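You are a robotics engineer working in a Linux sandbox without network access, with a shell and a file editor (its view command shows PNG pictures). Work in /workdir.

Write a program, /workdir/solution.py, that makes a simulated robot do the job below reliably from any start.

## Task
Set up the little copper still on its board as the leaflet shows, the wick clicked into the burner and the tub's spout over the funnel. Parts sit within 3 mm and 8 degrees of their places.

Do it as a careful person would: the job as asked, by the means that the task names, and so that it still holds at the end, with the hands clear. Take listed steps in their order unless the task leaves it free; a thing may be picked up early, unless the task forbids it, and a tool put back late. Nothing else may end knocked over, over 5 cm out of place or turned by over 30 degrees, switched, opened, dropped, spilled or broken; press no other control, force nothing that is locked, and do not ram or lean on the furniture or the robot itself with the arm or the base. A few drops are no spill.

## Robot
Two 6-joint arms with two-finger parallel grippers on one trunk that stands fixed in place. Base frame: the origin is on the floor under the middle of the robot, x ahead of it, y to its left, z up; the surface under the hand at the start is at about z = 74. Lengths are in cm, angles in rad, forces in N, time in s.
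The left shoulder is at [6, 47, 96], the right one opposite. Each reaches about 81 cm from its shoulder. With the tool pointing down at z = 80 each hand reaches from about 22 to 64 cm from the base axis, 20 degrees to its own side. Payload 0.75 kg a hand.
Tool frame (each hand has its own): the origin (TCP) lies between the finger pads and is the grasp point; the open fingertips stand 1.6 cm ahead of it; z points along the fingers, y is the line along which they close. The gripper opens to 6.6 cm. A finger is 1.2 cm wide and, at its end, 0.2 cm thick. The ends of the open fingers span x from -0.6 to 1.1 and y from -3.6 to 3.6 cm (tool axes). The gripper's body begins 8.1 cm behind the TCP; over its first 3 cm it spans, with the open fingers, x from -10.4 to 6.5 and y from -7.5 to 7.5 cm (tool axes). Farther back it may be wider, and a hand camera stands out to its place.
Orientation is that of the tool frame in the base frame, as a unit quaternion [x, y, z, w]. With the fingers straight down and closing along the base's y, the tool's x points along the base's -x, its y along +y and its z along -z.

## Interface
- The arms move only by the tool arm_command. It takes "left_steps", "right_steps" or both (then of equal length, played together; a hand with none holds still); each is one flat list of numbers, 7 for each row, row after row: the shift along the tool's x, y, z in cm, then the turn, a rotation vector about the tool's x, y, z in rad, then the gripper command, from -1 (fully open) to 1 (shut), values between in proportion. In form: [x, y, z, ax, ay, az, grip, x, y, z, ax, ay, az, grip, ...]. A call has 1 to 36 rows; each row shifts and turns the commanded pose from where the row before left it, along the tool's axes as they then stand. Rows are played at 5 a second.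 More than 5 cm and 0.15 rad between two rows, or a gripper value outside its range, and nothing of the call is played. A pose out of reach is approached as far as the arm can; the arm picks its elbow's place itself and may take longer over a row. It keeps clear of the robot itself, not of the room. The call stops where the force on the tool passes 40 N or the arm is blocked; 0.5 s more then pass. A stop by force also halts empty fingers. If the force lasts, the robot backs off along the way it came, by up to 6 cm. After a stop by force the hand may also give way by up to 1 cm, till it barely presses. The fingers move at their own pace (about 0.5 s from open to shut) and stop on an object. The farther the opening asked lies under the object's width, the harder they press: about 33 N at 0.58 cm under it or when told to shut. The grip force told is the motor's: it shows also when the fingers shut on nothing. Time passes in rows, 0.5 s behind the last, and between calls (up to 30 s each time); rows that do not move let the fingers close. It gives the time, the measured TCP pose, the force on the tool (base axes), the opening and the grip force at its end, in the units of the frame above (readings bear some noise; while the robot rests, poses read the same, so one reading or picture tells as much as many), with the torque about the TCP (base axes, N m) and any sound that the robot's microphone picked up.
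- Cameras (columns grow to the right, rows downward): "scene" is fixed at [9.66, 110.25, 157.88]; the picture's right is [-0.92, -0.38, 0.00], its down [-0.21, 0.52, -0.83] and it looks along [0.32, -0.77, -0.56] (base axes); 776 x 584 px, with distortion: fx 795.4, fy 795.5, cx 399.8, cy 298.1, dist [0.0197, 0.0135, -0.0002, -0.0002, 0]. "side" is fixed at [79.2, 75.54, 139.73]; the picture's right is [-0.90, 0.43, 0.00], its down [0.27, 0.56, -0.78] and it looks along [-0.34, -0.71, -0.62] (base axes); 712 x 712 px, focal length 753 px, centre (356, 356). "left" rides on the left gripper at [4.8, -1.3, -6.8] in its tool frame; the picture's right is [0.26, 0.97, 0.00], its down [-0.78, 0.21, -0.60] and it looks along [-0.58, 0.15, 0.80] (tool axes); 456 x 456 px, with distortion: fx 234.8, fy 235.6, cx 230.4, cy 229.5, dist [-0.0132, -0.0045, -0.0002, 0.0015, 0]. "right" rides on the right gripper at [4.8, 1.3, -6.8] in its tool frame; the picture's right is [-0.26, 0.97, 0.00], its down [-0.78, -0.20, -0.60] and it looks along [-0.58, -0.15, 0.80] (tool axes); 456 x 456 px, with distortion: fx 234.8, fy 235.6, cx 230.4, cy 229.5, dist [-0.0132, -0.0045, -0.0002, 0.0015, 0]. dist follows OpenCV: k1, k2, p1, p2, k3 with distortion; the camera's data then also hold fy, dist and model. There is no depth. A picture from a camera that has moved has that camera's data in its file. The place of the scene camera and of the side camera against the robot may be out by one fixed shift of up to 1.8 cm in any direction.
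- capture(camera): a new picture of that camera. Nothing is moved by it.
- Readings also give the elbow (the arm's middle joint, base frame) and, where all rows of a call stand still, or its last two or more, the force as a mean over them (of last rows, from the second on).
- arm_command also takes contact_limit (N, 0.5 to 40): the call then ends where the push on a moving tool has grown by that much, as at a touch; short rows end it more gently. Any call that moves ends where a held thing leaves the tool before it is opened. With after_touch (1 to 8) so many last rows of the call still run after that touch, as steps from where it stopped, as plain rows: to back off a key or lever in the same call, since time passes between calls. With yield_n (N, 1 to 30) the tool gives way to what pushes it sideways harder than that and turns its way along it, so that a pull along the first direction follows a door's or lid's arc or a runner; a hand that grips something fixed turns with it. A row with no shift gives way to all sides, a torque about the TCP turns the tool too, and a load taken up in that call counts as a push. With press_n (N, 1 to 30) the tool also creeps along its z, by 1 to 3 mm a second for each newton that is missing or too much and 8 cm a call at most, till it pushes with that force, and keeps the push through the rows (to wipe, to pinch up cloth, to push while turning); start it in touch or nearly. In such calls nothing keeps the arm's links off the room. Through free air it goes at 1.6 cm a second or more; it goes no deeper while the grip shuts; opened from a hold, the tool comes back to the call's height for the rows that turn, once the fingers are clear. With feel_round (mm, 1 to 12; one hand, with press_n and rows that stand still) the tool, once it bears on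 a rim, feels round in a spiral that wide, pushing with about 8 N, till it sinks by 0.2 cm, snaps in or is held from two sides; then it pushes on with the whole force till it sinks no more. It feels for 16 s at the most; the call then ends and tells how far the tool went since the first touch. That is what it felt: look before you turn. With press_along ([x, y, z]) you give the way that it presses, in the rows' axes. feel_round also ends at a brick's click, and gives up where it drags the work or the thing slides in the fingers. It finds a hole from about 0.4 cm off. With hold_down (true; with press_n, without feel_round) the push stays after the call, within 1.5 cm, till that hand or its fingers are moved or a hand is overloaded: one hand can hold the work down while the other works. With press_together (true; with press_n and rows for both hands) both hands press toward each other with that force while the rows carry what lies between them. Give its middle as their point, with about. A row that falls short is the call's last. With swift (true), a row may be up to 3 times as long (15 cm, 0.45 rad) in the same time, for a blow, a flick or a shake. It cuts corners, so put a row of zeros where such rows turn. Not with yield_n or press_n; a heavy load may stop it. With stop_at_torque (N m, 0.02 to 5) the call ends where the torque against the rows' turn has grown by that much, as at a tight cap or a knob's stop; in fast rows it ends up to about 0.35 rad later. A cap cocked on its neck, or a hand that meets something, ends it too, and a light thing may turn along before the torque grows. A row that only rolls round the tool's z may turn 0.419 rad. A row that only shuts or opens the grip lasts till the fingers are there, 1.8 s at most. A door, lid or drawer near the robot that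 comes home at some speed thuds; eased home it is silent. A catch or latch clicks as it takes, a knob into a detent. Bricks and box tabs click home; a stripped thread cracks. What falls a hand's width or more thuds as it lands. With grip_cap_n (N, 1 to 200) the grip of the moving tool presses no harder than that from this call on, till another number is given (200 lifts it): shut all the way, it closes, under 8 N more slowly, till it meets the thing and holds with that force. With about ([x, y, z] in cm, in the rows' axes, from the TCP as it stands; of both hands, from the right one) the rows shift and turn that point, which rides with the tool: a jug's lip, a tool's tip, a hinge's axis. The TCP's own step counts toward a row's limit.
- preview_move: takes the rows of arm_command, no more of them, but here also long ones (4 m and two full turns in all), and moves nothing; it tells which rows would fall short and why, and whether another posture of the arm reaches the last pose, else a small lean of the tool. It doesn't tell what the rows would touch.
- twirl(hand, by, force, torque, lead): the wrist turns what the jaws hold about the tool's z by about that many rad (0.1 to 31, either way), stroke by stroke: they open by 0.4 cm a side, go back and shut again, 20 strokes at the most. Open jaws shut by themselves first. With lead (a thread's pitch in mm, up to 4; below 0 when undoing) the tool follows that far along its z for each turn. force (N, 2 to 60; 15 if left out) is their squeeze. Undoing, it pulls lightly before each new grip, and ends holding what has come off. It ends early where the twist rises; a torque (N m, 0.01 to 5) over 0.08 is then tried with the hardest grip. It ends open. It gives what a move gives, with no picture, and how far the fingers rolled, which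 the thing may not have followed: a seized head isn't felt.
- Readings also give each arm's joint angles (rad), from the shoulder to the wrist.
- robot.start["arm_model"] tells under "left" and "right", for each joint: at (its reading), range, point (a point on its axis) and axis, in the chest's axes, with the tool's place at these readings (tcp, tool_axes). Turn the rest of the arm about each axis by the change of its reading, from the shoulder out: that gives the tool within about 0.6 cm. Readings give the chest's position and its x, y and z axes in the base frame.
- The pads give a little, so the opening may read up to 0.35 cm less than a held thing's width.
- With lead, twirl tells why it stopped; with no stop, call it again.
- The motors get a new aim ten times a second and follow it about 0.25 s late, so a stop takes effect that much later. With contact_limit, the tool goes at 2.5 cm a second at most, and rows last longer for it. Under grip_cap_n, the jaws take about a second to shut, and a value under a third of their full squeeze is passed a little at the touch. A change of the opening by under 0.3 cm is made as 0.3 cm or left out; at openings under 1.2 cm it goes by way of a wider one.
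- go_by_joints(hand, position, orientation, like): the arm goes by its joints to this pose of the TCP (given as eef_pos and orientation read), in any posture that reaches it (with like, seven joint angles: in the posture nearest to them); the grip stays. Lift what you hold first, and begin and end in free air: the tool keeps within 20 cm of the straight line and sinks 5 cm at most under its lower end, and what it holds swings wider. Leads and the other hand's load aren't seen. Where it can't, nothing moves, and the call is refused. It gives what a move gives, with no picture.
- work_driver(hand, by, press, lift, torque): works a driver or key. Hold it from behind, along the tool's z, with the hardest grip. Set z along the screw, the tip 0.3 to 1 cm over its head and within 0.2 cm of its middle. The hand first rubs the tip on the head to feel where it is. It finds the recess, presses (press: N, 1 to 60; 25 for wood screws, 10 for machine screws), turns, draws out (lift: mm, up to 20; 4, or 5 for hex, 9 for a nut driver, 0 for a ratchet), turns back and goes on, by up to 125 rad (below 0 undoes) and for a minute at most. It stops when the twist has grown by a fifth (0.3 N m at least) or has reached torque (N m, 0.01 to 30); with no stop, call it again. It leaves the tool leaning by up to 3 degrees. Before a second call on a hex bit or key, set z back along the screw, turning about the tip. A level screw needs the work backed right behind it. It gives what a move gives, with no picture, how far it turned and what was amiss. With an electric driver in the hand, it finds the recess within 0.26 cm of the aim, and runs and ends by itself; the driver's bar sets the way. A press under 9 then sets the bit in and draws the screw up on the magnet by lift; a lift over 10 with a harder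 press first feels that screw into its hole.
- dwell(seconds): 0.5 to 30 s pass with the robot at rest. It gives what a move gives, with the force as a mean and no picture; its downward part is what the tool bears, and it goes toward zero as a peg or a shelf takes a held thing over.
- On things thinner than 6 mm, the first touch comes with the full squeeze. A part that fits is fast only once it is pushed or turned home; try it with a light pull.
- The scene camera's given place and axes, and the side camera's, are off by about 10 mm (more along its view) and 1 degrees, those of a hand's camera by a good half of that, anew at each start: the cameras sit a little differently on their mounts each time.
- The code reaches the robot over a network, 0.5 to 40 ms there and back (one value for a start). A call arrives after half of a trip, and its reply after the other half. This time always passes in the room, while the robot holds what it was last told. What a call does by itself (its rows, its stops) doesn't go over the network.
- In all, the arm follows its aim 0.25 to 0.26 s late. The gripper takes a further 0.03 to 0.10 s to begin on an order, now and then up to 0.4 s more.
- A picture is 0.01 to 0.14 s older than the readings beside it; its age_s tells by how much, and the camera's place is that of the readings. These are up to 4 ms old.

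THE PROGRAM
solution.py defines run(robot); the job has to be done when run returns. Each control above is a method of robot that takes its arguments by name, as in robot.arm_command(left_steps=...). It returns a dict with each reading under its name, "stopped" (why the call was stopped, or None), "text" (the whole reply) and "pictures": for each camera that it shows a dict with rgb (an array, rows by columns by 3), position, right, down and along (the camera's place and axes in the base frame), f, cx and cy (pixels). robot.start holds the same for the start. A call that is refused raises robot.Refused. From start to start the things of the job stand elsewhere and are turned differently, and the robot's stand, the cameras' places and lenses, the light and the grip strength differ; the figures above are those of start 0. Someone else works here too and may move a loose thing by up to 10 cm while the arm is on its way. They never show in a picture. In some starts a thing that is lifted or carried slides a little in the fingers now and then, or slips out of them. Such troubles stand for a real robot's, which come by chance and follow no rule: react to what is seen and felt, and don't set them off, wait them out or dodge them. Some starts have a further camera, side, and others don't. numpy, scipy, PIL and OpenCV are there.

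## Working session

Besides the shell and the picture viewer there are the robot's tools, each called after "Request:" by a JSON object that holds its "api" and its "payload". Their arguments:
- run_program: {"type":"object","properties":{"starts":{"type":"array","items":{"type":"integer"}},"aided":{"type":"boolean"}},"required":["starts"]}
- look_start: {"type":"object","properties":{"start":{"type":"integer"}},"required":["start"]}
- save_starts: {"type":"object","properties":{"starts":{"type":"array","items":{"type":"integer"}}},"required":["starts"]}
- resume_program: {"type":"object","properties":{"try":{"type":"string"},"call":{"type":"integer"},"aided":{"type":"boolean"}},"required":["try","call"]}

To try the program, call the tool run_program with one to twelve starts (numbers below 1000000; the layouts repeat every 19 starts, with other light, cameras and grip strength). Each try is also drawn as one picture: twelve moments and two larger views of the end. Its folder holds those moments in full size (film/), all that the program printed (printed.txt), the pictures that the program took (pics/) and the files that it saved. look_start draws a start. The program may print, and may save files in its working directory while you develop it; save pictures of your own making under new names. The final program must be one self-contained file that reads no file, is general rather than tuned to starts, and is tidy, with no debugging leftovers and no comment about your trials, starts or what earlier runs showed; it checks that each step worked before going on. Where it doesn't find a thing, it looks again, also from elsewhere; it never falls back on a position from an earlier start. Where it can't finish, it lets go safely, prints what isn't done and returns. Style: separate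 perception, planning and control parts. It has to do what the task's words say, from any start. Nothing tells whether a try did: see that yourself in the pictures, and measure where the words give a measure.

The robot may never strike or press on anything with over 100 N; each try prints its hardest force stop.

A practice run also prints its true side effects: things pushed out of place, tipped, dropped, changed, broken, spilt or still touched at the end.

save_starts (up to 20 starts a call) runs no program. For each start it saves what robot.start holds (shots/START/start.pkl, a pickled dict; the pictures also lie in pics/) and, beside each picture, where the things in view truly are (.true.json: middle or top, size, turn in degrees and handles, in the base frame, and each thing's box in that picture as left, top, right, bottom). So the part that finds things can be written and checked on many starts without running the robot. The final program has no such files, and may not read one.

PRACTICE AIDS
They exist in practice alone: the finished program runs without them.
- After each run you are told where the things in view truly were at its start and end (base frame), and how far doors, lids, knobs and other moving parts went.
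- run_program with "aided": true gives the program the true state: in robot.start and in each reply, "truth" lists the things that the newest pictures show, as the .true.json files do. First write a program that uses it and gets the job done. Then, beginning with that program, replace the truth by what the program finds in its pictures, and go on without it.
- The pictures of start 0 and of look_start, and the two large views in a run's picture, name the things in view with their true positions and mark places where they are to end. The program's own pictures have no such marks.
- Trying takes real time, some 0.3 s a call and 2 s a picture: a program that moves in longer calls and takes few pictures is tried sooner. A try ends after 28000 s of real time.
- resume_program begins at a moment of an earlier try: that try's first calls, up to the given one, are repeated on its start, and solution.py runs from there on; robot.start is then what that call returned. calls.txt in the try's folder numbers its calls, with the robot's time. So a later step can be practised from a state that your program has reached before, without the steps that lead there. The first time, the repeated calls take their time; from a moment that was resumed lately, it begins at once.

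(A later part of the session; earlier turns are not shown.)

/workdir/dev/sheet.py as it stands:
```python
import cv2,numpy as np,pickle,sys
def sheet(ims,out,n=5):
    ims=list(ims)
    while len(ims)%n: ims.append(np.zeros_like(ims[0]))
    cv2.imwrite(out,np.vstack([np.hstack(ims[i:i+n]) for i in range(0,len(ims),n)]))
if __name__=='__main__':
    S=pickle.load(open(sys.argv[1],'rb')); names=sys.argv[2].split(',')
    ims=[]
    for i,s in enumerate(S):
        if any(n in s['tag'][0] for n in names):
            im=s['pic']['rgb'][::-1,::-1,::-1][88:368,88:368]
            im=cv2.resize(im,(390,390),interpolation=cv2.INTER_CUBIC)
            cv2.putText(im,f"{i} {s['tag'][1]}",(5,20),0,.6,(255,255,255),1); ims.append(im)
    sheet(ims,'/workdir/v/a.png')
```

View /workdir/runs/044_start244/film.png

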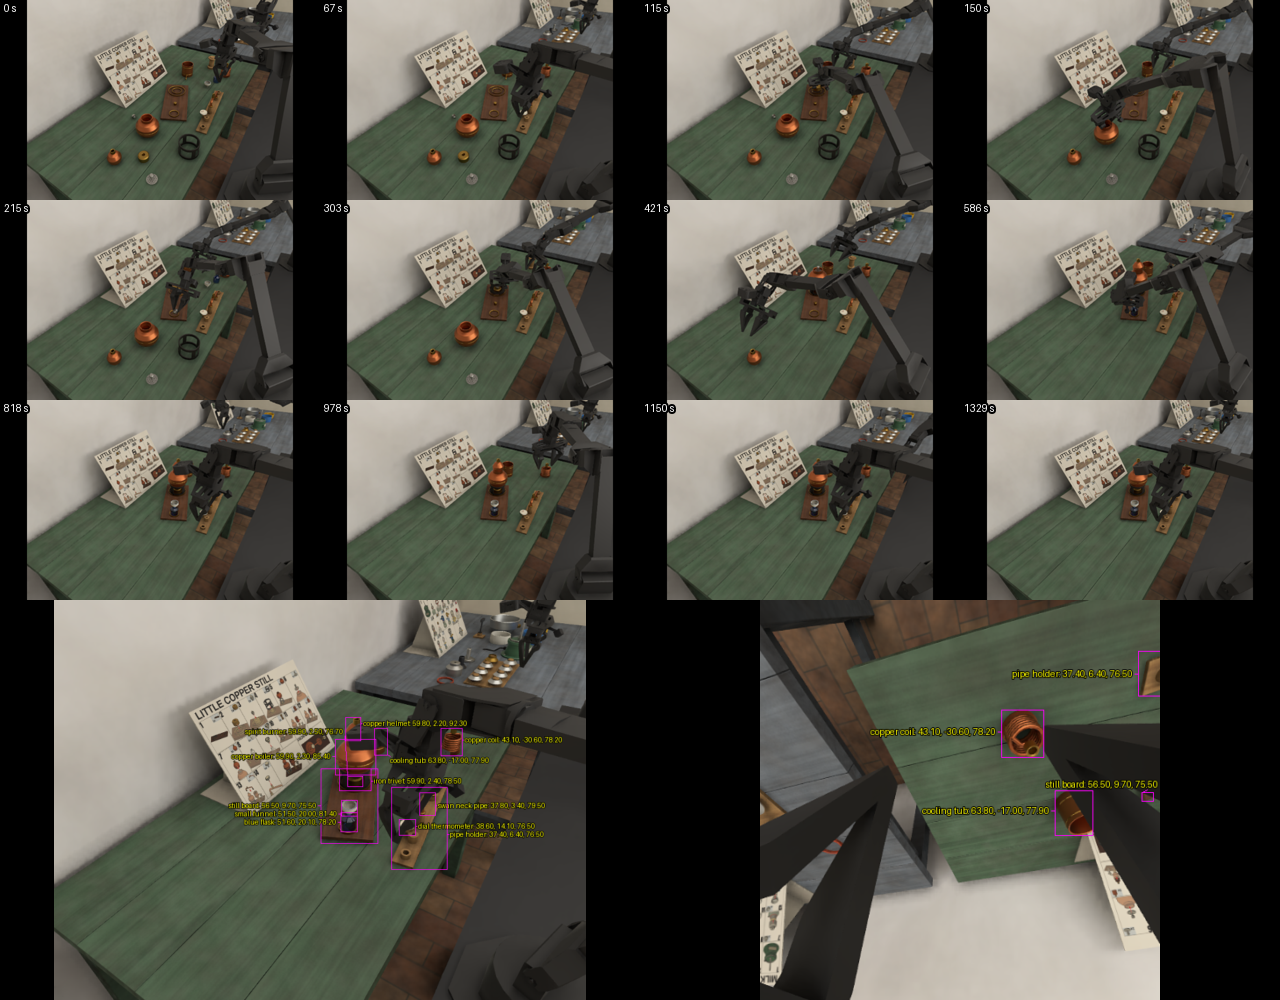

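```bash
cd /workdir && cat dev/see.py | head -60; python dev/see.py 044_start244 167 170 172 173 half=228 n=2 raw=1; cat src/d_picture.py
```

```text
# python dev/see.py RUN i j k ... [half=..] [n=..] [raw=1|2]: overlays of looks (belief after the look)
exec(open('/workdir/dev/util.py').read())
def load_look(run,i):
    d=U(open(f'/workdir/runs/{run}/looks/{i:03d}.pkl','rb')).load()
    if len(d)==8: d=(d[0],[(d[1],d[2],d[4])],d[3],*d[5:])
    D,P,w,val,par,T=d
    B0=Belief(); B0.__dict__=D; B0.shape={n:SHAPES[n] if n in SHAPES else FINGERS[n[1]] for n in D['shape']}; pics=[]
    for side,arms,d in P:
        d['rgb']=cv2.imdecode(d['rgb'],1); p=Picture(side,d); p.arms=arms; pics.append(p)
    B=B0.branch(); B.value,B.parent=val,par
    return B0,B,pics,w,T
if __name__=='__main__':
    o=dict(half=100,n=3,raw=0); o.update({a.split('=')[0]:int(a.split('=')[1]) for a in sys.argv[2:] if '=' in a}); ims=[]
    for raw in ((0,),(1,),(0,1))[o['raw']]:
      for i in [int(a) for a in sys.argv[2:] if '=' not in a]:
        B0,B,pics,w,T=load_look(sys.argv[1],i)
        for p in pics:
            c=None if o['half']>=228 else p.project(B.pose((p.side,'camera')),apply(B.pose(w[0]),part_points(w[0]).mean(0)))
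            z=1290/o['n']/2/o['half']
            im=draw(p,None,c,o['half'],z,1.3) if raw else overlay(B,p,centre=c,half=o['half'],zoom=z,gain=1.3,r=10)
            cv2.putText(im,f'{i} {p.side}',(5,18),0,.55,(255,255,255),1); ims.append(im)
    sheet(ims,'/workdir/v/a.png',o['n'])

# =====================================================================================
# Perception: pictures, and where a model's edges lie in them
# =====================================================================================

EDGE_COLOURS = np.array([[0.33, 0.33, 0.33], [0.75, -0.75, 0.0], [0.3, 0.3, -0.6]], np.float32)


class Picture:
    def __init__(self, side, data):
        self.side = side
        self.arms = {}
        self.rgb = np.asarray(data["rgb"])
        self.size = np.array(self.rgb.shape[1::-1])
        self.focal = np.array([data["f"], data.get("fy", data["f"])])
        self.centre = np.array([data["cx"], data["cy"]])
        self.dist = np.array(data.get("dist", np.zeros(5)), float)
        u, _, v = np.linalg.svd(np.c_[data["right"], data["down"], data["along"]])
        self.told = pose(data["position"], u @ v)
        self.contrast = cv2.GaussianBlur(self.rgb.astype(np.float32) @ EDGE_COLOURS.T, (0, 0), 0.5)

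    def project(self, view, points):
        """Pixels of points for a camera at pose view; those out of the lens's range land far outside."""
        local = (np.asarray(points) - view[:3, 3]) @ view[:3, :3]
        x, y = np.moveaxis(local[..., :2] / np.maximum(local[..., 2:], 1e-3), -1, 0)
        r2 = x * x + y * y
        k1, k2, p1, p2, k3 = self.dist
        gain = 1 + r2 * (k1 + r2 * (k2 + r2 * k3))
        bent = np.stack([x * gain + 2 * p1 * x * y + p2 * (r2 + 2 * x * x),
                         y * gain + 2 * p2 * x * y + p1 * (r2 + 2 * y * y)], -1)
        return np.where(((r2 < 3) & (local[..., 2] > 0.5))[..., None], bent * self.focal + self.centre, -1e4)

    def rays(self, view, pixels):
        matrix = np.array([[self.focal[0], 0, self.centre[0]], [0, self.focal[1], self.centre[1]], [0, 0, 1]])
        flat = cv2.undistortPoints(np.asarray(pixels, float).reshape(-1, 1, 2), matrix, self.dist).reshape(-1, 2)
        return unit(np.c_[flat, np.ones(len(flat))]) @ view[:3, :3].T

    def holds(self, pixels, border=3):
        return ((pixels > border) & (pixels < self.size - 1 - border)).all(-1)

    def edge_strength(self, pixels, normals, offsets):
        """The colour's slope across each edge point, at these offsets along its normal."""
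        spots = pixels[:, None] + offsets[:, None] * normals[:, None]
        along = normals[:, None, ::-1] * [1, -1]
        slope = 0
        for side in (-1.3, 0, 1.3):
            for sign in (-1, 1):
                at = (spots + side * along + sign * 0.6 * normals[:, None]).astype(np.float32)
                slope = slope + sign * cv2.remap(self.contrast, at, None, cv2.INTER_CUBIC,
                                                 borderMode=cv2.BORDER_REPLICATE)
        return np.linalg.norm(slope, axis=-1) / 3.6

    @cached_property
    def tints(self):
        """At half size: each pixel's redness, blueness and brightness, as logarithms against the table's."""
        logs = np.log(cv2.resize(self.rgb.astype(np.float32), None, fx=0.5, fy=0.5, interpolation=cv2.INTER_AREA) + 12)
        tints = logs @ np.array([[1, 0, 1 / 3], [-1, -1, 1 / 3], [0, 1, 1 / 3]], np.float32)
        green = -cv2.blur(tints[..., :2], (5, 5)).max(-1)
        return tints - np.median(tints[green >= np.percentile(green, 85)], axis=0)

    @cached_property
    def paints(self):
        """At half size: the log-likelihood of each paint at each pixel."""
        result = {}
        for paint, clusters in PAINTS.items():
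            density = sum((1 + (((self.tints - row[:3]) / row[3:]) ** 2).sum(-1) / 8) ** -5.5 / np.prod(row[3:])
                          for row in np.array(clusters, np.float32))
            result[paint] = np.log(density / len(clusters) + 0.02)
        return result

    @cached_property
    def table_top(self):
        """At half size: the convex hull of the table's colour."""
        green = cv2.erode((self.paints["table"] > 5).astype(np.uint8), np.ones((5, 5)))
        return cv2.fillConvexPoly(green, cv2.convexHull(cv2.findNonZero(green)), 1) > 0 if green.any() else green > 0

    @cached_property
    def edge_maps(self):
        """For eight directions of the normal: how clearly an edge runs through each pixel, from 0 to 1."""
        slopes = np.stack([cv2.Sobel(self.contrast, -1, *order) for order in ((1, 0), (0, 1))], -1) / 8
        normals = rot_z(np.arange(8) * np.pi / 8)[:, :2, 0].T.astype(np.float32)
        across = np.sqrt(((slopes @ normals) ** 2).sum(2))
        clear = np.maximum(across - np.roll(across, 4, axis=-1), 0)
        return clear / (clear + 5)

    def edge_nearness(self, pixels, normals, radius):
        """For sets of edge points: how clear an edge with the same normal lies within about radius pixels."""
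        size = 2 * int(radius) + 1
        maps = cv2.GaussianBlur(cv2.dilate(self.edge_maps, np.ones((size, size))), (0, 0), 0.3 + radius / 2)
        x, y = np.moveaxis(np.clip(pixels + 0.5, 0, self.size - 1).astype(int), -1, 0)
        return np.where(self.holds(pixels, 0), maps[y, x, np.round(heading(normals) * 8 / np.pi).astype(int) % 8], 0.3)


class Outline:
    """The visible edge points of the wanted bodies; each body is a list of solids with a pose.

    moves tells how each point's pixel follows seven numbers for each wanted body: its shift, its turn,
    and by how many pixels it looks fatter than it is. rates is the part of that along the point's normal.
    """

    def __init__(self, picture, view, bodies, wanted, step=4.0):
        self.picture = picture
        eye, focal = view[:3, 3], picture.focal[0]
        solids = [(solid, place @ solid.place) for shape, place in bodies.values() for solid in shape]
        found = []
        for index, name in enumerate(wanted):
            shape, body_place = bodies[name]
            for number, solid in enumerate(shape):
                place = body_place @ solid.place
                offset = apply(place, solid.middle) - eye
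                distance = np.linalg.norm(offset)
                if offset @ view[:3, 2] < 0.55 * distance - solid.reach:
                    continue
                for points, tangents, outward, contour in solid.edges(apply(inverse(place), eye), step * distance / focal):
                    found.append(np.c_[apply(place, points), tangents @ place[:3, :3].T, outward @ place[:3, :3].T,
                                       contour, np.full((len(points), 2), (index, number))])
        table = np.vstack(found + [np.zeros((0, 12))])
        table = table[picture.holds(picture.project(view, table[:, :3]))]
        sight = table[:, :3] + 0.03 * table[:, 6:9] - eye
        table = table[cast(solids, eye, unit(sight))[0] > np.linalg.norm(sight, axis=1) - 0.12]
        points = table[:, :3]
        pixels = picture.project(view, points)
        slopes = np.stack([picture.project(view, points + 0.01 * axis) - pixels for axis in np.eye(3)], -1) / 0.01
        normals = unit(np.einsum("nij,nj->ni", slopes, table[:, 3:6]))[:, ::-1] * [1, -1]
        normals *= np.where(np.einsum("ni,nij,nj->n", normals, slopes, table[:, 6:9]) < 0, -1, 1)[:, None]
        contour = table[:, 9] > 0
        keep = ~self._crowded(pixels, normals, contour, step)
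        self.pixels, self.normals, self.contour = pixels[keep], normals[keep], contour[keep]
        self.body, self.solid = table[keep, 10].astype(int), table[keep, 11].astype(int)
        levers = points[keep] - np.array([bodies[name][1][:3, 3] for name in wanted])[self.body]
        slopes = np.concatenate([slopes[keep], np.cross(levers[:, None], slopes[keep]),
                                 (self.normals * self.contour[:, None])[..., None]], -1)
        owner = self.body[:, None] == np.arange(len(wanted))
        self.moves = (slopes[:, :, None] * owner[:, None, :, None]).reshape(len(slopes), 2, 7 * len(wanted))
        self.rates = np.einsum("ni,nik->nk", self.normals, self.moves)

    @staticmethod
    def _crowded(pixels, normals, contour, step):
        """Creases that run so close beside another edge that the picture blurs the two into one."""
        crowded = np.zeros(len(pixels), bool)
        if len(pixels):
            a, b = cKDTree(pixels).query_pairs(step, output_type="ndarray").T
            gap = np.abs(((pixels[a] - pixels[b]) * normals[a]).sum(1))
            close = (np.abs((normals[a] * normals[b]).sum(1)) > 0.9) & (gap > 0.5) & (gap < 2.5)
            crowded[a[close]] = crowded[b[close]] = True
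        return crowded & ~contour

    def candidates(self, reach, count=4):
        """For each point: the offsets of the strongest picture edges along its normal, and their worth."""
        if not len(self.pixels):
            return np.zeros((0, count)), np.zeros((0, count))
        offsets = np.arange(-reach - 0.5, reach + 0.6, 0.5)
        strength = self.picture.edge_strength(self.pixels, self.normals, offsets)
        left, middle, right = strength[:, :-2], strength[:, 1:-1], strength[:, 2:]
        peak = np.where((middle > left) & (middle >= right), middle, 0)
        where = offsets[1:-1] + 0.25 * (left - right) / np.minimum(left + right - 2 * middle, -1e-6) * (peak > 0)
        best = np.argsort(-peak, axis=1)[:, :count]
        peak, where = np.take_along_axis(peak, best, 1), np.take_along_axis(where, best, 1)
        worth = peak ** 2 / (peak ** 2 + 4.0 ** 2) * np.sqrt(peak / (peak[:, :1] + 1e-6))
        return where, worth * np.where(self.contour, 1.0, 0.6)[:, None]


def soft_match(where, worth, moved, blur):
    """Each point's likely edge offset, and its weight, once the points have moved by so many pixels."""
    likely = worth * np.exp(-0.5 * ((where - moved[:, None]) / blur) ** 2)
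    total = likely.sum(1)
    return (likely * where).sum(1) / (total + 1e-9), total / (total + 0.25)
```

View /workdir/v/a.png

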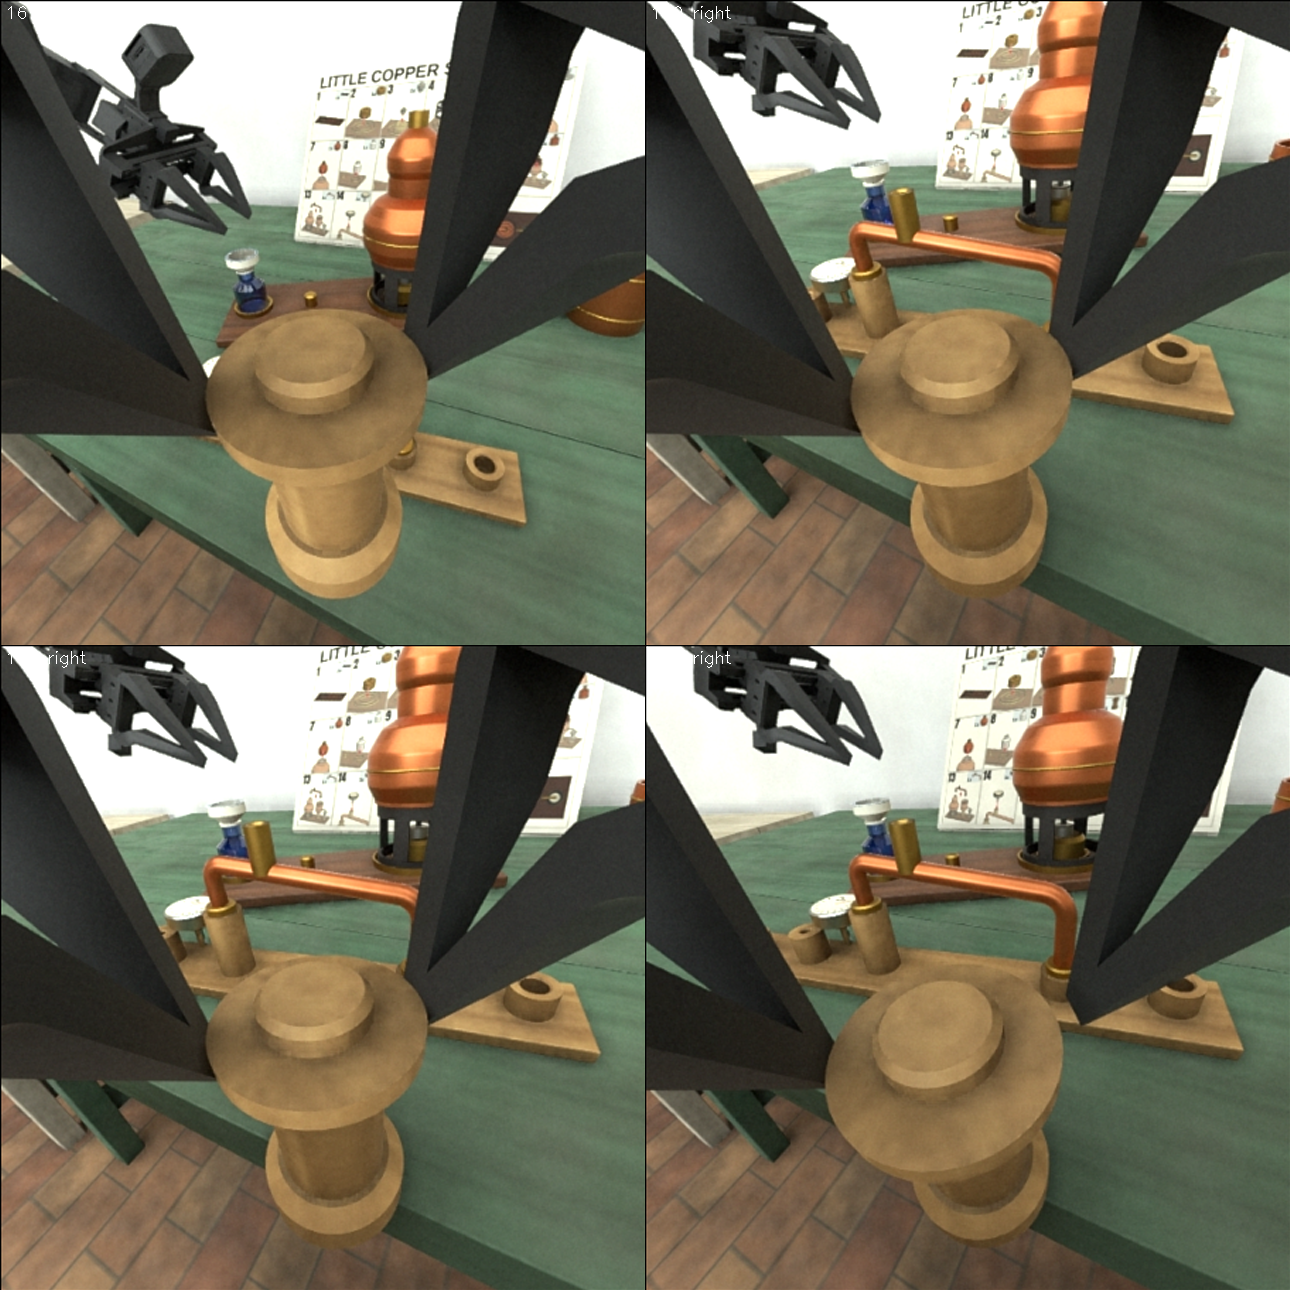

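```bash
cd /workdir && cat src/g_finder.py dev/t11.py; grep -n "TABLE_SPAN" src/*.py; grep -n "> 26\|28.0\|26.0" src/*.py
```

```text
# =====================================================================================
# Perception: finding a thing whose pose is unknown, first by its colours, then by its edges
# =====================================================================================


class Sought:
    """A thing with whatever rides on it, and about a hundred spots on it with their paints."""

    def __init__(self, belief, name):
        self.names = [name] + [other for other in belief.things() if other != name and belief.root(other) == name]
        self.shape = list(SHAPES[name])
        for rider in self.names[1:]:
            self.shape += placed(SHAPES[rider], inverse(belief.pose(name)) @ belief.pose(rider))
        spacings = np.array([0.3 + solid.reach / 20 for solid in self.shape])
        skins = [skin_of([solid], spacing) for solid, spacing in zip(self.shape, spacings)]
        areas = [len(skin) for skin in skins] * spacings ** 2
        dice = np.random.default_rng(0)
        spots = [(point, solid.paint) for solid, skin, share in zip(self.shape, skins, areas / areas.sum())
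                 for point in dice.permutation(skin)[:int(min(7, 50 / len(skins)) + 80 * share)]]
        self.spots, self.paints = (np.array(column) for column in zip(*spots))
        self.middle = self.spots.mean(0)
        self.extent = np.linalg.norm(self.spots - self.middle, axis=1).mean()


@cache
def resting_poses(name):
    """The ways in which a part may stand or lie on the table: one for each side of its profile's hull."""
    hull = ConvexHull(skin_of(SHAPES[name], 0.2)[:, 1:].round(1))
    long = np.linalg.norm(np.diff(hull.points[hull.simplices], axis=1), axis=-1)[:, 0] > 0.7
    tilts = wrap(-np.pi / 2 - heading(hull.equations[long]))
    return on_table(name, rot_about(0, thinned((tilts if name in KEYED else np.abs(tilts))[:, None], 0.2)[:, 0]))


def on_table(name, turns):
    return pose(np.outer(TABLE - (skin_of(SHAPES[name], 0.3) @ turns[:, 2].T).min(0), UP), turns)


class Clues:
    """What a picture's colours show that the known things do not explain."""

    def __init__(self, belief, picture, sought):
        belief.recall(picture)
        self.picture, self.sought, self.view = picture, sought, belief.pose((picture.side, "camera"))
        solids = [(solid, place @ solid.place) for name, (shape, place) in belief.bodies().items()
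                  if name != (picture.side, "palm") for solid in shape]
        eye, (columns, rows) = self.view[:3, 3], picture.size // 4
        rays = picture.rays(self.view, grid(np.arange(rows), np.arange(columns))[:, ::-1] * 4 + 1.5)
        depth, which = cast(solids, eye, rays)
        ground = (eye + rays * (eye[2] - TABLE) / np.maximum(-rays[:, 2:], 1e-3))[:, :2]
        outside = ((ground < TABLE_SPAN[0]) | (ground > TABLE_SPAN[1])).any(1)
        depth[outside & ~picture.table_top[::2, ::2].ravel()] = 0

        def widened(values):
            wide = cv2.dilate(values.reshape(rows, columns).astype(np.float32), np.ones((3, 3)))
            return cv2.resize(wide, picture.tints.shape[1::-1], interpolation=cv2.INTER_NEAREST)

        self.depth = -widened(-np.minimum(depth, 1e3))
        shown = np.array([solid.paint for solid, _ in solids] + ["table"])[which]
        explained = np.maximum(picture.paints["table"], np.max(list(picture.paints.values()), axis=0) - 4)
        for paint in set(shown):
            explained = np.maximum(explained, np.where(widened(shown == paint), picture.paints[paint], -9))
        kinds, self.kind = np.unique(sought.paints, return_inverse=True)
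        gains = [cv2.GaussianBlur(np.clip((picture.paints[paint] - explained) / 3, -1, 1), (0, 0), 0.6) for paint in kinds]
        self.main = gains[self.kind[0]]
        gains = [gain if paint == "table" else np.maximum(gain, np.minimum(self.main, 0.4))
                 for gain, paint in zip(gains, kinds)]
        window = (int(2.2 * sought.extent * picture.focal[0] / (eye[2] - TABLE)) | 1,) * 2
        self.gains = np.array([gain - gain.clip(0) * cv2.blur(gain.clip(0), window) for gain in gains])

    def guesses(self, rests, count, dice):
        """Poses that put some spot of the thing onto a pixel of its main paint."""
        pixels = np.argwhere((self.gains[self.kind[0]] > 0.3) & (self.depth > 8))[:, ::-1] * 2 + 0.5
        if not len(pixels):
            return np.zeros((0, 4, 4))
        rays = self.picture.rays(self.view, dice.choice(pixels, count))
        poses = pose(rotation=rot_z(dice.uniform(0, 2 * np.pi, count))) @ dice.choice(rests, count)
        spots = apply(poses, dice.choice(self.sought.spots, (count, 1)))[:, 0]
        return shifted(poses, self.view[:3, 3] + rays * (spots[:, 2:] - self.view[2, 3]) / rays[:, 2:] - spots)

    def _pixels(self, points):
        """Where points lie in the picture at half size, and whether they are in plain view."""
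        pixels = self.picture.project(self.view, points)
        x, y = np.moveaxis(np.clip(pixels, 0, self.picture.size - 1).astype(int) // 2, -1, 0)
        in_front = np.linalg.norm(points - self.view[:3, 3], axis=-1) < self.depth[y, x] + 1
        return x, y, self.picture.holds(pixels) & in_front

    def weigh(self, poses):
        """For each pose: the mean gain of the thing's spots, and the share of them in plain view."""
        x, y, plain = self._pixels(apply(poses, self.sought.spots))
        return np.array([(self.gains[self.kind, y, x] * plain).mean(-1), plain.mean(-1)])

    def wrong_face(self, place):
        """How clearly the top's middle speaks against the thing: the dial is white, the funnel's hollow is dull."""
        sign = {"thermometer": 1, "funnel": -1}.get(self.sought.names[0], 0)
        points = apply(place, grid((-0.7, 0, 0.7), (-0.7, 0, 0.7), [3.2]))
        x, y, plain = self._pixels(points)
        if place[2, 2] < 0.9 or not plain.all() or unit(self.view[:3, 3] - points[4])[2] < 0.4:
            return 0.0
        return np.clip(sign * (0.55 - np.median(self.picture.tints[y, x, 2])) / 0.15, 0, 1)

    def spill(self, place):
        """The share of the thing's outline beyond which its paint goes on."""
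        outline = Outline(self.picture, self.view, {None: (self.sought.shape, place)}, [None])
        pixels = outline.pixels + 2.9 * outline.normals
        if not len(pixels):
            return 0.0
        solids = [(solid, place @ solid.place) for solid in self.sought.shape]
        x, y = pixels.T.astype(int) // 2
        counted = (cast(solids, self.view[:3, 3], self.picture.rays(self.view, pixels))[1] < 0) & (self.depth[y, x] > 8)
        return (self.main[y, x] > 0.3)[counted].sum() / (counted.sum() + 3)


@dataclass
class Find:
    """A pose that was checked against the pictures, and the belief that follows if it is taken."""
    mark: float
    place: np.ndarray
    spread: tuple
    belief: Belief
    spout_seen: bool


class Finder:
    """Looks for one thing in some pictures; with nearby, only around the place where it was last seen."""

    STANDING = (0.8, 0.8, 0.01, 0.002, 0.002, 0.1)
    LYING = (0.5, 0.5, 0.03, 0.015, 0.015, 0.3)
    LOOSE = (0.5, 0.5, 0.5, 0.3, 0.3, 0.3)
    HINTED = (0.3, 0.3, 0.1, 0.03, 0.03, 0.05)

    def __init__(self, belief, pictures, name, nearby=False):
        self.name, self.pictures, self.sought, self.nearby = name, pictures, Sought(belief, name), nearby
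        self.belief, self.dice = belief, np.random.default_rng(0)
        self.clues = self._clues(belief, [])

    def _clues(self, belief, known):
        belief = belief.branch()
        belief.shape.update({name: [] for name in self.sought.names} | {self.name: known})
        if self.name not in belief.value:
            belief.forget(self.name)
        return [Clues(belief, picture, self.sought) for picture in self.pictures]

    def _fill(self, poses):
        gain, plain = sum(clues.weigh(poses) for clues in self.clues)
        return gain / (plain + 0.5)

    def _distinct(self, poses, spacing, count):
        """The best of the poses that lie at least spacing apart."""
        fills = self._fill(poses)
        poses = poses[np.argsort(-fills)[:(fills > -0.1).sum()]]
        centres = apply(poses, self.sought.middle[None])[:, 0]
        return poses[np.isin(centres[:, 0], thinned(centres, spacing)[:count, 0])][:count]

    def _in_leaflet(self, poses, half_width):
        """Whether the thing would lie in or behind the leaflet, whose print and corners look like many things."""
        if self.name == "leaflet" or "leaflet" not in self.belief.shape:
            return np.zeros(len(poses), bool)
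        across, behind, _ = apply(inverse(self.belief.pose("leaflet")) @ poses, self.sought.middle[None])[:, 0].T
        return (behind > -1.3) & (np.abs(across) < half_width)

    def finds(self, rests, spread, count=5):
        """The few poses that suit the colours best, each checked."""
        poses = np.vstack([clues.guesses(rests, 2400 // len(self.clues), self.dice) for clues in self.clues])
        possible = ((poses[:, :2, 3] > (23, -64)) & (poses[:, :2, 3] < (76, 74))).all(1) & ~self._in_leaflet(poses, 26)
        if self.nearby:
            possible &= np.linalg.norm(poses[:, :2, 3] - self.belief.pose(self.name)[:2, 3], axis=1) < 14
        best = self._distinct(poses[possible], 1.5, 2 * count)
        if not len(best):
            return []
        free, size, middle = spread == self.LOOSE, self.sought.extent, self.sought.middle
        for scale in np.geomspace(0.3 * size, 0.15, 6):
            steps = self.dice.normal(size=(len(best), 40, 6)) * scale * [1, 1, free, free / size, free / size, 1 / size]
            steps[:, :8] = np.outer(np.arange(8) * np.pi / 4, np.eye(6)[5])
            trials = nudged((best @ pose(middle)).repeat(40, 0), steps.reshape(-1, 6)) @ pose(-middle)
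            best = trials.reshape(-1, 40, 4, 4)[np.arange(len(best)), self._fill(trials).reshape(-1, 40).argmax(1)]
        return [self.check(place, spread) for place in self._distinct(best, 1.0, count)]

    def check(self, place, spread):
        """Fits a pose to the edges in the clearest pictures."""
        belief = self.belief.branch()
        belief.add_thing(self.name, place, spread)
        plain = np.array([clues.weigh(place[None])[1, 0] for clues in self.clues])
        marks, weights, spout_seen = [0.0], [4], False
        for index in np.argsort(-plain)[:min(4, (plain > 0.2).sum())]:
            clues = self.clues[index]
            belief.recall(clues.picture)
            fit = Fit(belief, clues.picture, self.sought.names)
            fit.commit()
            spout_seen |= fit.scores.get("spout", 0) > 0.8
            seen = clues.view @ inverse(belief.pose((clues.picture.side, "camera"))) @ belief.pose(self.name)
            gain, share = clues.weigh(seen[None])[:, 0]
            if fit.scores:
                marks.append(np.mean(list(fit.scores.values())) + 0.3 * gain / (share + 0.01)
                             - 0.5 * clues.spill(seen) - 0.3 * clues.wrong_face(seen))
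                weights.append(share * min(fit.outline.contour.sum(), 50))
        mark = np.average(marks, weights=weights) - 0.05 * (spread == self.LOOSE) - self._oddness(belief)
        return Find(mark, belief.pose(self.name), spread, belief, spout_seen)

    def _oddness(self, belief):
        """What speaks against a part's pose: it has tipped, is in the leaflet, the board or the holder, or floats."""
        if self.name not in SEATS:
            return 0.0
        place = belief.pose(self.name)
        points = apply(place, self.sought.spots)
        height = points[:, 2].min() - TABLE
        gaps = {name: distance_to(SHAPES[name], apply(inverse(belief.pose(name)), points)).min() for name in belief.things()
                if name in ("board", "holder") or (height > 0.4 and name not in (*self.sought.names, "leaflet"))}
        sunk = -min(gaps.get("board", 0), gaps.get("holder", 0))
        return (0.06 * (self.name != "wick" and not upright(place)) + 0.3 * self._in_leaflet(place[None], 22.5)[0]
                + np.clip(0.5 * sunk - 0.06, 0, 0.13) + np.clip(0.3 * min([height, *gaps.values()]) - 0.12, 0, 0.2))

    def attitudes(self, middle):
        """Checks every way of lying with the thing's middle at a point, on the table or on something low."""
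        rests = resting_poses(self.name)
        poses = [pose(rotation=rot_z(turn)) @ rest for rest in rests
                 for turn in np.arange(0, 6.2, 0.63 if abs(rest[2, 2]) < 0.98 else 7)]
        shifts = middle - apply(np.array(poses), self.sought.middle[None])[:, 0]
        finds = [self.check(shifted(place, shift * (1, 1, 0)), self.LYING) for place, shift in zip(poses, shifts)]
        finds += [self.check(shifted(place, shift), self.LOOSE) for place, shift in zip(poses, shifts) if shift[2] > 0.4]
        best = max(finds, key=lambda other: other.mark)
        return [best, self.check(best.place, self.LOOSE)]

    def all_finds(self, hints, tipped):
        """Standing anywhere, at the hinted poses and, if it may have tipped, lying anywhere."""
        finds = self.finds(pose(TABLE * UP)[None], self.STANDING) + [self.check(place, self.HINTED) for place in hints]
        if self.name == "wick" or (tipped and self.name in SEATS):
            anyhow = on_table(self.name, Rotation.random(200, random_state=0).as_matrix())
            finds += self.finds(resting_poses(self.name), self.LYING, 3)
            finds += self.finds(shifted(anyhow, np.outer(np.linspace(0, 1.5, 200), UP)), self.LOOSE, 3)
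            finds.sort(key=lambda find: -find.mark)
            middles = apply(np.array([find.place for find in finds]).reshape(-1, 4, 4), self.sought.middle[None])[:, 0]
            for middle in thinned(middles, 2 + self.sought.extent)[:2] if finds else ():
                finds += self.attitudes(middle)
        return finds

    def best_turn(self, find):
        """With the thing's main solid taken as known, its other solids tell how it is turned."""
        middle = pose(apply(find.place, self.sought.shape[0].middle))
        poses = middle @ pose(rotation=rot_z(np.arange(0, 360, 3) * DEG)) @ inverse(middle) @ find.place
        gain, plain = sum(clues.weigh(poses) for clues in self._clues(find.belief, self.sought.shape[:1]))
        fills = gain / (plain.max() + 0.5)
        peaks = fills - np.median([np.roll(fills, shift) for shift in range(-7, 8)], axis=0)
        finds = {index: self.check(poses[index], find.spread) for index in {0, 60, fills.argmax(), peaks.argmax()}}
        return finds[max(finds, key=lambda index: finds[index].mark + fills[index] + 0.3 * finds[index].spout_seen)]


def find_things(belief, pictures, hints, tipped=False, nearby=False):
    """Finds things that look alike, each in a place of its own, and tells the belief; returns their marks.

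    hints lists the things, each with the poses at which it is likely to be. The tub counts only with its spout.
    """
    names = list(hints)
    finders = [Finder(belief, pictures, name, nearby) for name in names]
    choices = [finder.all_finds(hints[finder.name], tipped) for finder in finders]
    spots = [[pose((*find.place[:2, 3], TABLE)) for find in finds if find.mark > 0.85] for finds in choices]
    for index, (finder, finds) in enumerate(zip(finders, choices)):
        finds += [finder.check(spot, Finder.STANDING) for spot in sum(spots[:index] + spots[index + 1:], [])]
        choices[index] = sorted([find for find in finds if find.mark > 0.4], key=lambda find: -find.mark)[:12] + [None]

    def worth(choice):
        finds = [find for find in choice if find]
        return sum(find.mark for find in finds) - sum(np.linalg.norm(a.place[:3, 3] - b.place[:3, 3]) < 3
                                                      for a, b in combinations(finds, 2))

    marks = {}
    for name, find in zip(names, max(product(*choices), key=worth)):
        find = find and Finder(belief, pictures, name).best_turn(find)
        if find and find.mark > 0.7:
            belief.adopt(find.belief)
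            if name != "tub" or find.spout_seen:
                marks[name] = find.mark
    return marks
exec(open('/workdir/dev/util.py').read())
run=sys.argv[1]; B,S=load_state(run+'/'+sys.argv[2]); name=sys.argv[3]
pics=load_pics(run,survey_tags(run),B,S)
B.forget(name) if name in B.shape else None
f=Finder(B,pics,name)
t=time.time()
fs=sorted(f.all_finds([],False),key=lambda x:-x.mark)
for x in fs[:8]: print('%.2f'%x.mark,x.place[:3,3],int(angle_between(x.place[:3,2],UP)/DEG),x.spread==f.LOOSE)
print(time.time()-t)
src/c_parts.py:7:TABLE_SPAN = np.array([(29.0, -52.0), (88.0, 62.0)])
src/g_finder.py:51:        outside = ((ground < TABLE_SPAN[0]) | (ground > TABLE_SPAN[1])).any(1)
src/i_plans.py:237:    spots = grid(np.arange(28.0, 66, 2), np.arange(-46.0, 56, 2))
src/i_plans.py:270:    return points[:, 0].min() > 26 and spare_room(points[None], np.ones(len(points)), obstacles)[0] > 0
src/i_plans.py:440:    SPOTS = grid(np.arange(26.0, 72, 2.5), np.arange(-47.0, 64, 2.5), [TABLE + 1.5])
```

```bash
cd /workdir && cat src/h_space.py dev/util.py; ls runs/044_start244 | head -20; ls runs/044_start244/pics | head -8
```

```text
# =====================================================================================
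# Planning: free space and routes through it
# =====================================================================================

CRUISE = TABLE + 10.5


def other_side(side):
    return SIDES[side == "left"]


@cache
def hand_points(side):
    """Points on a shut hand, which finger each moves with, and the room it needs: more, the farther from the tips."""
    found = []
    for sign, shape in [(0, PALMS[side]), *FINGERS.items()]:
        points = skin_of(shape, 0.3)
        points = points[np.argsort(-points[:, 2], kind="stable")]
        points = thinned(points, np.clip(0.3 + 0.17 * (1.6 - points[:, 2]), 0.3, 1.9))
        found.append(np.c_[points, np.full(len(points), sign), np.clip(0.11 * (1.6 - points[:, 2]), 0.1, 1.4)])
    table = np.vstack(found)
    return table[:, :3], table[:, 3], table[:, 4]


@cache
def part_points(name):
    return skin_of(SHAPES[name], 0.9)


def spare_room(points, pads, obstacles):
    """For each set of points: how much farther they are from the obstacles than need be, up to 2 cm."""
    flat, pads = points.reshape(-1, 3), np.tile(pads, len(points))
    spare = np.full(len(flat), 2.0)
    squares = (flat ** 2).sum(1)
    for shape, place, margin in obstacles:
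        middles = np.array([apply(place @ solid.place, solid.middle) for solid in shape])
        centre = middles[0]
        reach = (np.linalg.norm(middles - centre, axis=1) + [solid.reach for solid in shape]).max()
        close = np.flatnonzero(squares - 2 * flat @ centre + centre @ centre < (reach + margin + pads + 2) ** 2)
        for solid, middle in zip(shape, middles):
            near = close[np.linalg.norm(flat[close] - middle, axis=1) < solid.reach + margin + pads[close] + spare[close]]
            if len(near):
                distance = solid.distance(apply(inverse(place @ solid.place), flat[near]))
                spare[near] = np.minimum(spare[near], distance - pads[near] - margin)
    return spare.reshape(len(points), -1).min(1)


class Space:
    """The room around one arm. The other arm is left out, unless its joints are listed in others."""

    ARM_MARGIN = 2.5

    def __init__(self, belief, side, others=(), skip=()):
        self.belief, self.side, self.linkage = belief, side, belief.linkage(side)
        self.load = [apply(belief.value[name], part_points(name)) for name in belief.things() if belief.parent[name] == side]
        self.obstacles = [(PLATFORM, pose(), 1.0)]
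        self.obstacles += [(SHAPES[name], belief.pose(name), 1.5 * (name == "leaflet")) for name in belief.things()
                           if belief.root(name) not in SIDES and name not in skip]
        self.obstacles += [body for joints in others for body in self._other_arm(joints)]

    def _other_arm(self, joints):
        other, moved = other_side(self.side), self.belief.branch()
        moved.joints[other] = joints
        return [(*body, self.ARM_MARGIN) for name, body in moved.bodies().items()
                if name[0] == other or moved.root(name) == other]

    def crowded(self, postures, other_joints):
        """Whether the other arm is in the way of any of these postures."""
        points, pads = self.points(postures, OPEN, True)
        return spare_room(points, pads, self._other_arm(other_joints)).min() < 0

    def points(self, joints, opening, loaded):
        """For each row of joints: points on the arm, and the room that each needs."""
        hand, signs, pads = hand_points(self.side)
        hand = np.vstack([hand + np.outer(signs, (0, opening / 2, 0))] + (self.load if loaded else []))
        frames = self.linkage.frames(joints)
        limb = np.outer(np.arange(0, 31, 3.0), UP)
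        points = np.concatenate([apply(frames[5], hand), apply(frames[2], limb)], axis=1)
        return points, np.r_[pads, np.full(len(hand) - len(pads), 0.3), np.full(len(limb), 5.0)]

    def lowest(self, joints, opening, loaded=True):
        return self.points(joints, opening, loaded)[0][..., 2].min(1)

    def clearance(self, joints, opening, loaded=True, floor=TABLE):
        """For each row of joints: the room to spare, up to 2 cm."""
        points, pads = self.points(joints, opening, loaded)
        over_table = (points[..., 2] - np.maximum(TABLE + pads, floor)).min(1)
        return np.minimum(spare_room(points, pads, self.obstacles), over_table)

    def route(self, start, goal, opening):
        """Waypoints from start to goal that keep above the loose things, and wide of the rest."""
        ends = np.array([start, goal])
        end_points = self.linkage.tool(ends)[:, :3, 3]
        end_spare = np.minimum(self.clearance(ends, opening, floor=CRUISE - 2), 1.5) - 0.2

        def spare(joints):
            away = np.linalg.norm(self.linkage.tool(joints)[:, None, :3, 3] - end_points, axis=-1)
            wanted = np.minimum((end_spare + 0.2 * away).min(1), 1.5)
            return self.clearance(joints, opening, floor=CRUISE - 2) - wanted

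        @cache
        def passable(a, b):
            return spare(np.linspace(nodes[a], nodes[b], int(effort(nodes[a], nodes[b]) / 0.035) + 3)).min() > 0

        nodes = ends
        if passable(0, 1):
            return [goal]
        nodes = np.r_[ends, self._stations(start, goal, spare)]
        lengths = effort(nodes[:, None], nodes) + 0.25
        for _ in range(250):
            before = dijkstra(lengths, indices=0, return_predecessors=True)[1]
            if before[1] < 0:
                break
            chain = [1]
            while chain[0]:
                chain.insert(0, before[chain[0]])
            blocked = next((pair for pair in zip(chain, chain[1:]) if not passable(*pair)), None)
            if blocked is None:
                return list(nodes[chain[1:]])
            lengths[blocked] = np.inf
        raise NoWay(f"no free way for the {self.side} arm")

    def _stations(self, start, goal, spare):
        """Free postures beside the straight way, mostly above it and nearer to the shoulder."""
        dice = np.random.default_rng(0)
        shares = np.clip(dice.uniform(-0.3, 1.3, (400, 1)), 0, 1)
        tools = self.linkage.tool(start + shares * (goal - start))
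        inward = unit((self.linkage.base[:3, 3] - tools[:, :3, 3]) * (1, 1, 0))
        shifts = dice.uniform(0, 1, (400, 1)) * inward + np.outer(dice.uniform(-0.1, 1.2, 400), UP)
        joints = self.linkage.solve(shifted(tools, (shifts + 0.3 * dice.normal(size=(400, 3))) * dice.uniform(3, 22, (400, 1))))
        joints = joints[self.linkage.room(joints) > 0.02][:150]
        return joints[spare(joints) > 0][:36] if len(joints) else joints


def effort(a, b):
    """A distance between postures."""
    return np.linalg.norm((a - b) * (1, 1, 0.8, 0.35, 0.4, 0.25), axis=-1)
exec(open('/workdir/dev/load.py').read())
sys.path.insert(0,'/workdir/dev')
np.set_printoptions(precision=2,suppress=True,linewidth=200)
from sheet import sheet
SHORT={'plug':'wick'}
def truth_poses(T):
    out={}
    for t in T:
        n=t['name'].split()[-1]; n=SHORT.get(n,n)
        if n not in SHAPES: continue
        c=np.array(t['centre']); R=rot_z(t['yaw']*DEG); p=np.r_[c[:2],t['foot_top_z'][0]]
        if n=='tub': p=p-2.1*R[:,0]
        if n=='leaflet': p=p-9.65*R[:,1]; p[2]=74
        if n=='wick' and t['tilt']: R=R@rot_y(-t['tilt']*DEG); p=c-1.3*R[:,2]
        out[n]=pose(p,R)
    return out
def draw(pic,o,centre=None,half=228,zoom=1.4,gain=1.,r=12):
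    im=cv2.convertScaleAbs(pic.rgb[...,::-1].copy(),alpha=gain)
    if centre is None: centre=pic.size/2
    M=np.array([[-zoom,0,zoom*(half+centre[0])],[0,-zoom,zoom*(half+centre[1])]],float)
    im=cv2.warpAffine(im,M,(int(2*half*zoom),)*2,flags=cv2.INTER_CUBIC)
    if o is not None:
      for p,c in zip(o.pixels,o.contour):
        q=M[:,:2]@p+M[:,2]
        if (q>-5).all() and (q<2*half*zoom+5).all(): cv2.circle(im,tuple((q*16).astype(int).tolist()),r,(255,255,0) if c else (255,0,255),-1,cv2.LINE_AA,4)
    return im
def overlay(B,pic,names=None,**k):
    bodies={n:b for n,b in B.bodies().items() if n!=(pic.side,'palm')}
    return draw(pic,Outline(pic,B.pose((pic.side,'camera')),bodies,names or list(B.shape)),**k)
def jr(r,h): return np.array(r[h+'_joint angles'])[[0,1,3,4,5,6]]
def load_survey(path):
    D=pickle.load(open(path,'rb')); st=D['start']; B=Belief(); M={}
    for h in SIDES:
        M[h]=inverse(Linkage.nominal(h).tool(jr(st,h)))@Picture(h,st['pictures'][h]).told; B.add_arm(h,jr(st,h),M[h]); B.move_arm(h,jr(st,h),6.6)
    for s in D['shots']:
        h=s['side']; s['P']=Picture(h,s['pic']); s['joints'][h]=Linkage.nominal(h).solve(s['P'].told@inverse(M[h]))
    def at(s):
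        for h in SIDES: B.move_arm(h,s['joints'][h],s['width'][h])
    for s in D['shots'][1:]+D['shots'][:1]:
        at(s); h=s['side']; f=Fit(B,s['P'],[(h,1),(h,-1)])
        if min(f.scores.values())>.85: f.commit()
    T={}
    for s in [st]+D['shots']: T.update(truth_poses(s['truth']))
    return D,B,at,T
def prep(k):
    D,B,at,T=load_survey(f'/workdir/runs/016_start{k}/survey.pkl'); pics=[]
    for s in D['shots']: s['P'].arms={h:(s['joints'][h],s['width'][h]) for h in SIDES}; pics.append(s['P'])
    return B,pics,T
import json
class U(pickle.Unpickler):
    def find_class(s,m,n): return globals()[n] if n in globals() and not m.startswith(('numpy','scipy')) else super().find_class(m,n)
def load_state(path):
    S=U(open('/workdir/runs/'+path,'rb')).load(); B=Belief(); B.__dict__=S['B']
    B.shape={n:SHAPES[n] if n in SHAPES else FINGERS[n[1]] for n in B.shape}
    return B,S
def load_pic(run,tag,B,S,width=6.6,other=None):
    d=json.load(open(f'/workdir/runs/{run}/pics/{tag}.json')); d['rgb']=cv2.imread(f'/workdir/runs/{run}/pics/{tag}.png')[...,::-1].copy()
    h=tag.split('_')[1]; p=Picture(h,d); o=other_side(h)
    p.arms={h:(Linkage.nominal(h).solve(p.told@inverse(S['mounts'][h])),width),o:(B.joints[o] if other is None else other,6.6)}
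    return p
def load_pics(run,tags,B,S):
    pics=[]
    for t in tags:
        best=None
        for w in (1.,3.5,6.6):
            o=other_side(t.split('_')[1]); L=Linkage.nominal(o)
            p=load_pic(run,t,B,S,w,L.solve(pose((30,-40*L.sign,103),tool_axes(0,.1)))); b=B.branch(); b.recall(p)
            sc=sum(Fit(b,p,[(p.side,1),(p.side,-1)]).scores.values())
            if best is None or sc>best[0]: best=(sc,p)
        pics.append(best[1])
    return pics
def survey_tags(run): return sorted(f[:-4] for f in os.listdir(f'/workdir/runs/{run}/pics') if f.endswith('.png') and not f.startswith('000'))[:10]
calls.txt
film
film.png
log.txt
looks
pics
printed.txt
sends.pkl
solution.py
state_105.pkl
state_138.pkl
state_181.pkl
state_206.pkl
state_24.pkl
state_264.pkl
state_305.pkl
state_352.pkl
state_409.pkl
state_415.pkl
state_466.pkl
000_left.json
000_left.png
000_right.json
000_right.png
000_scene.json
000_scene.png
000_side.json
000_side.png
```

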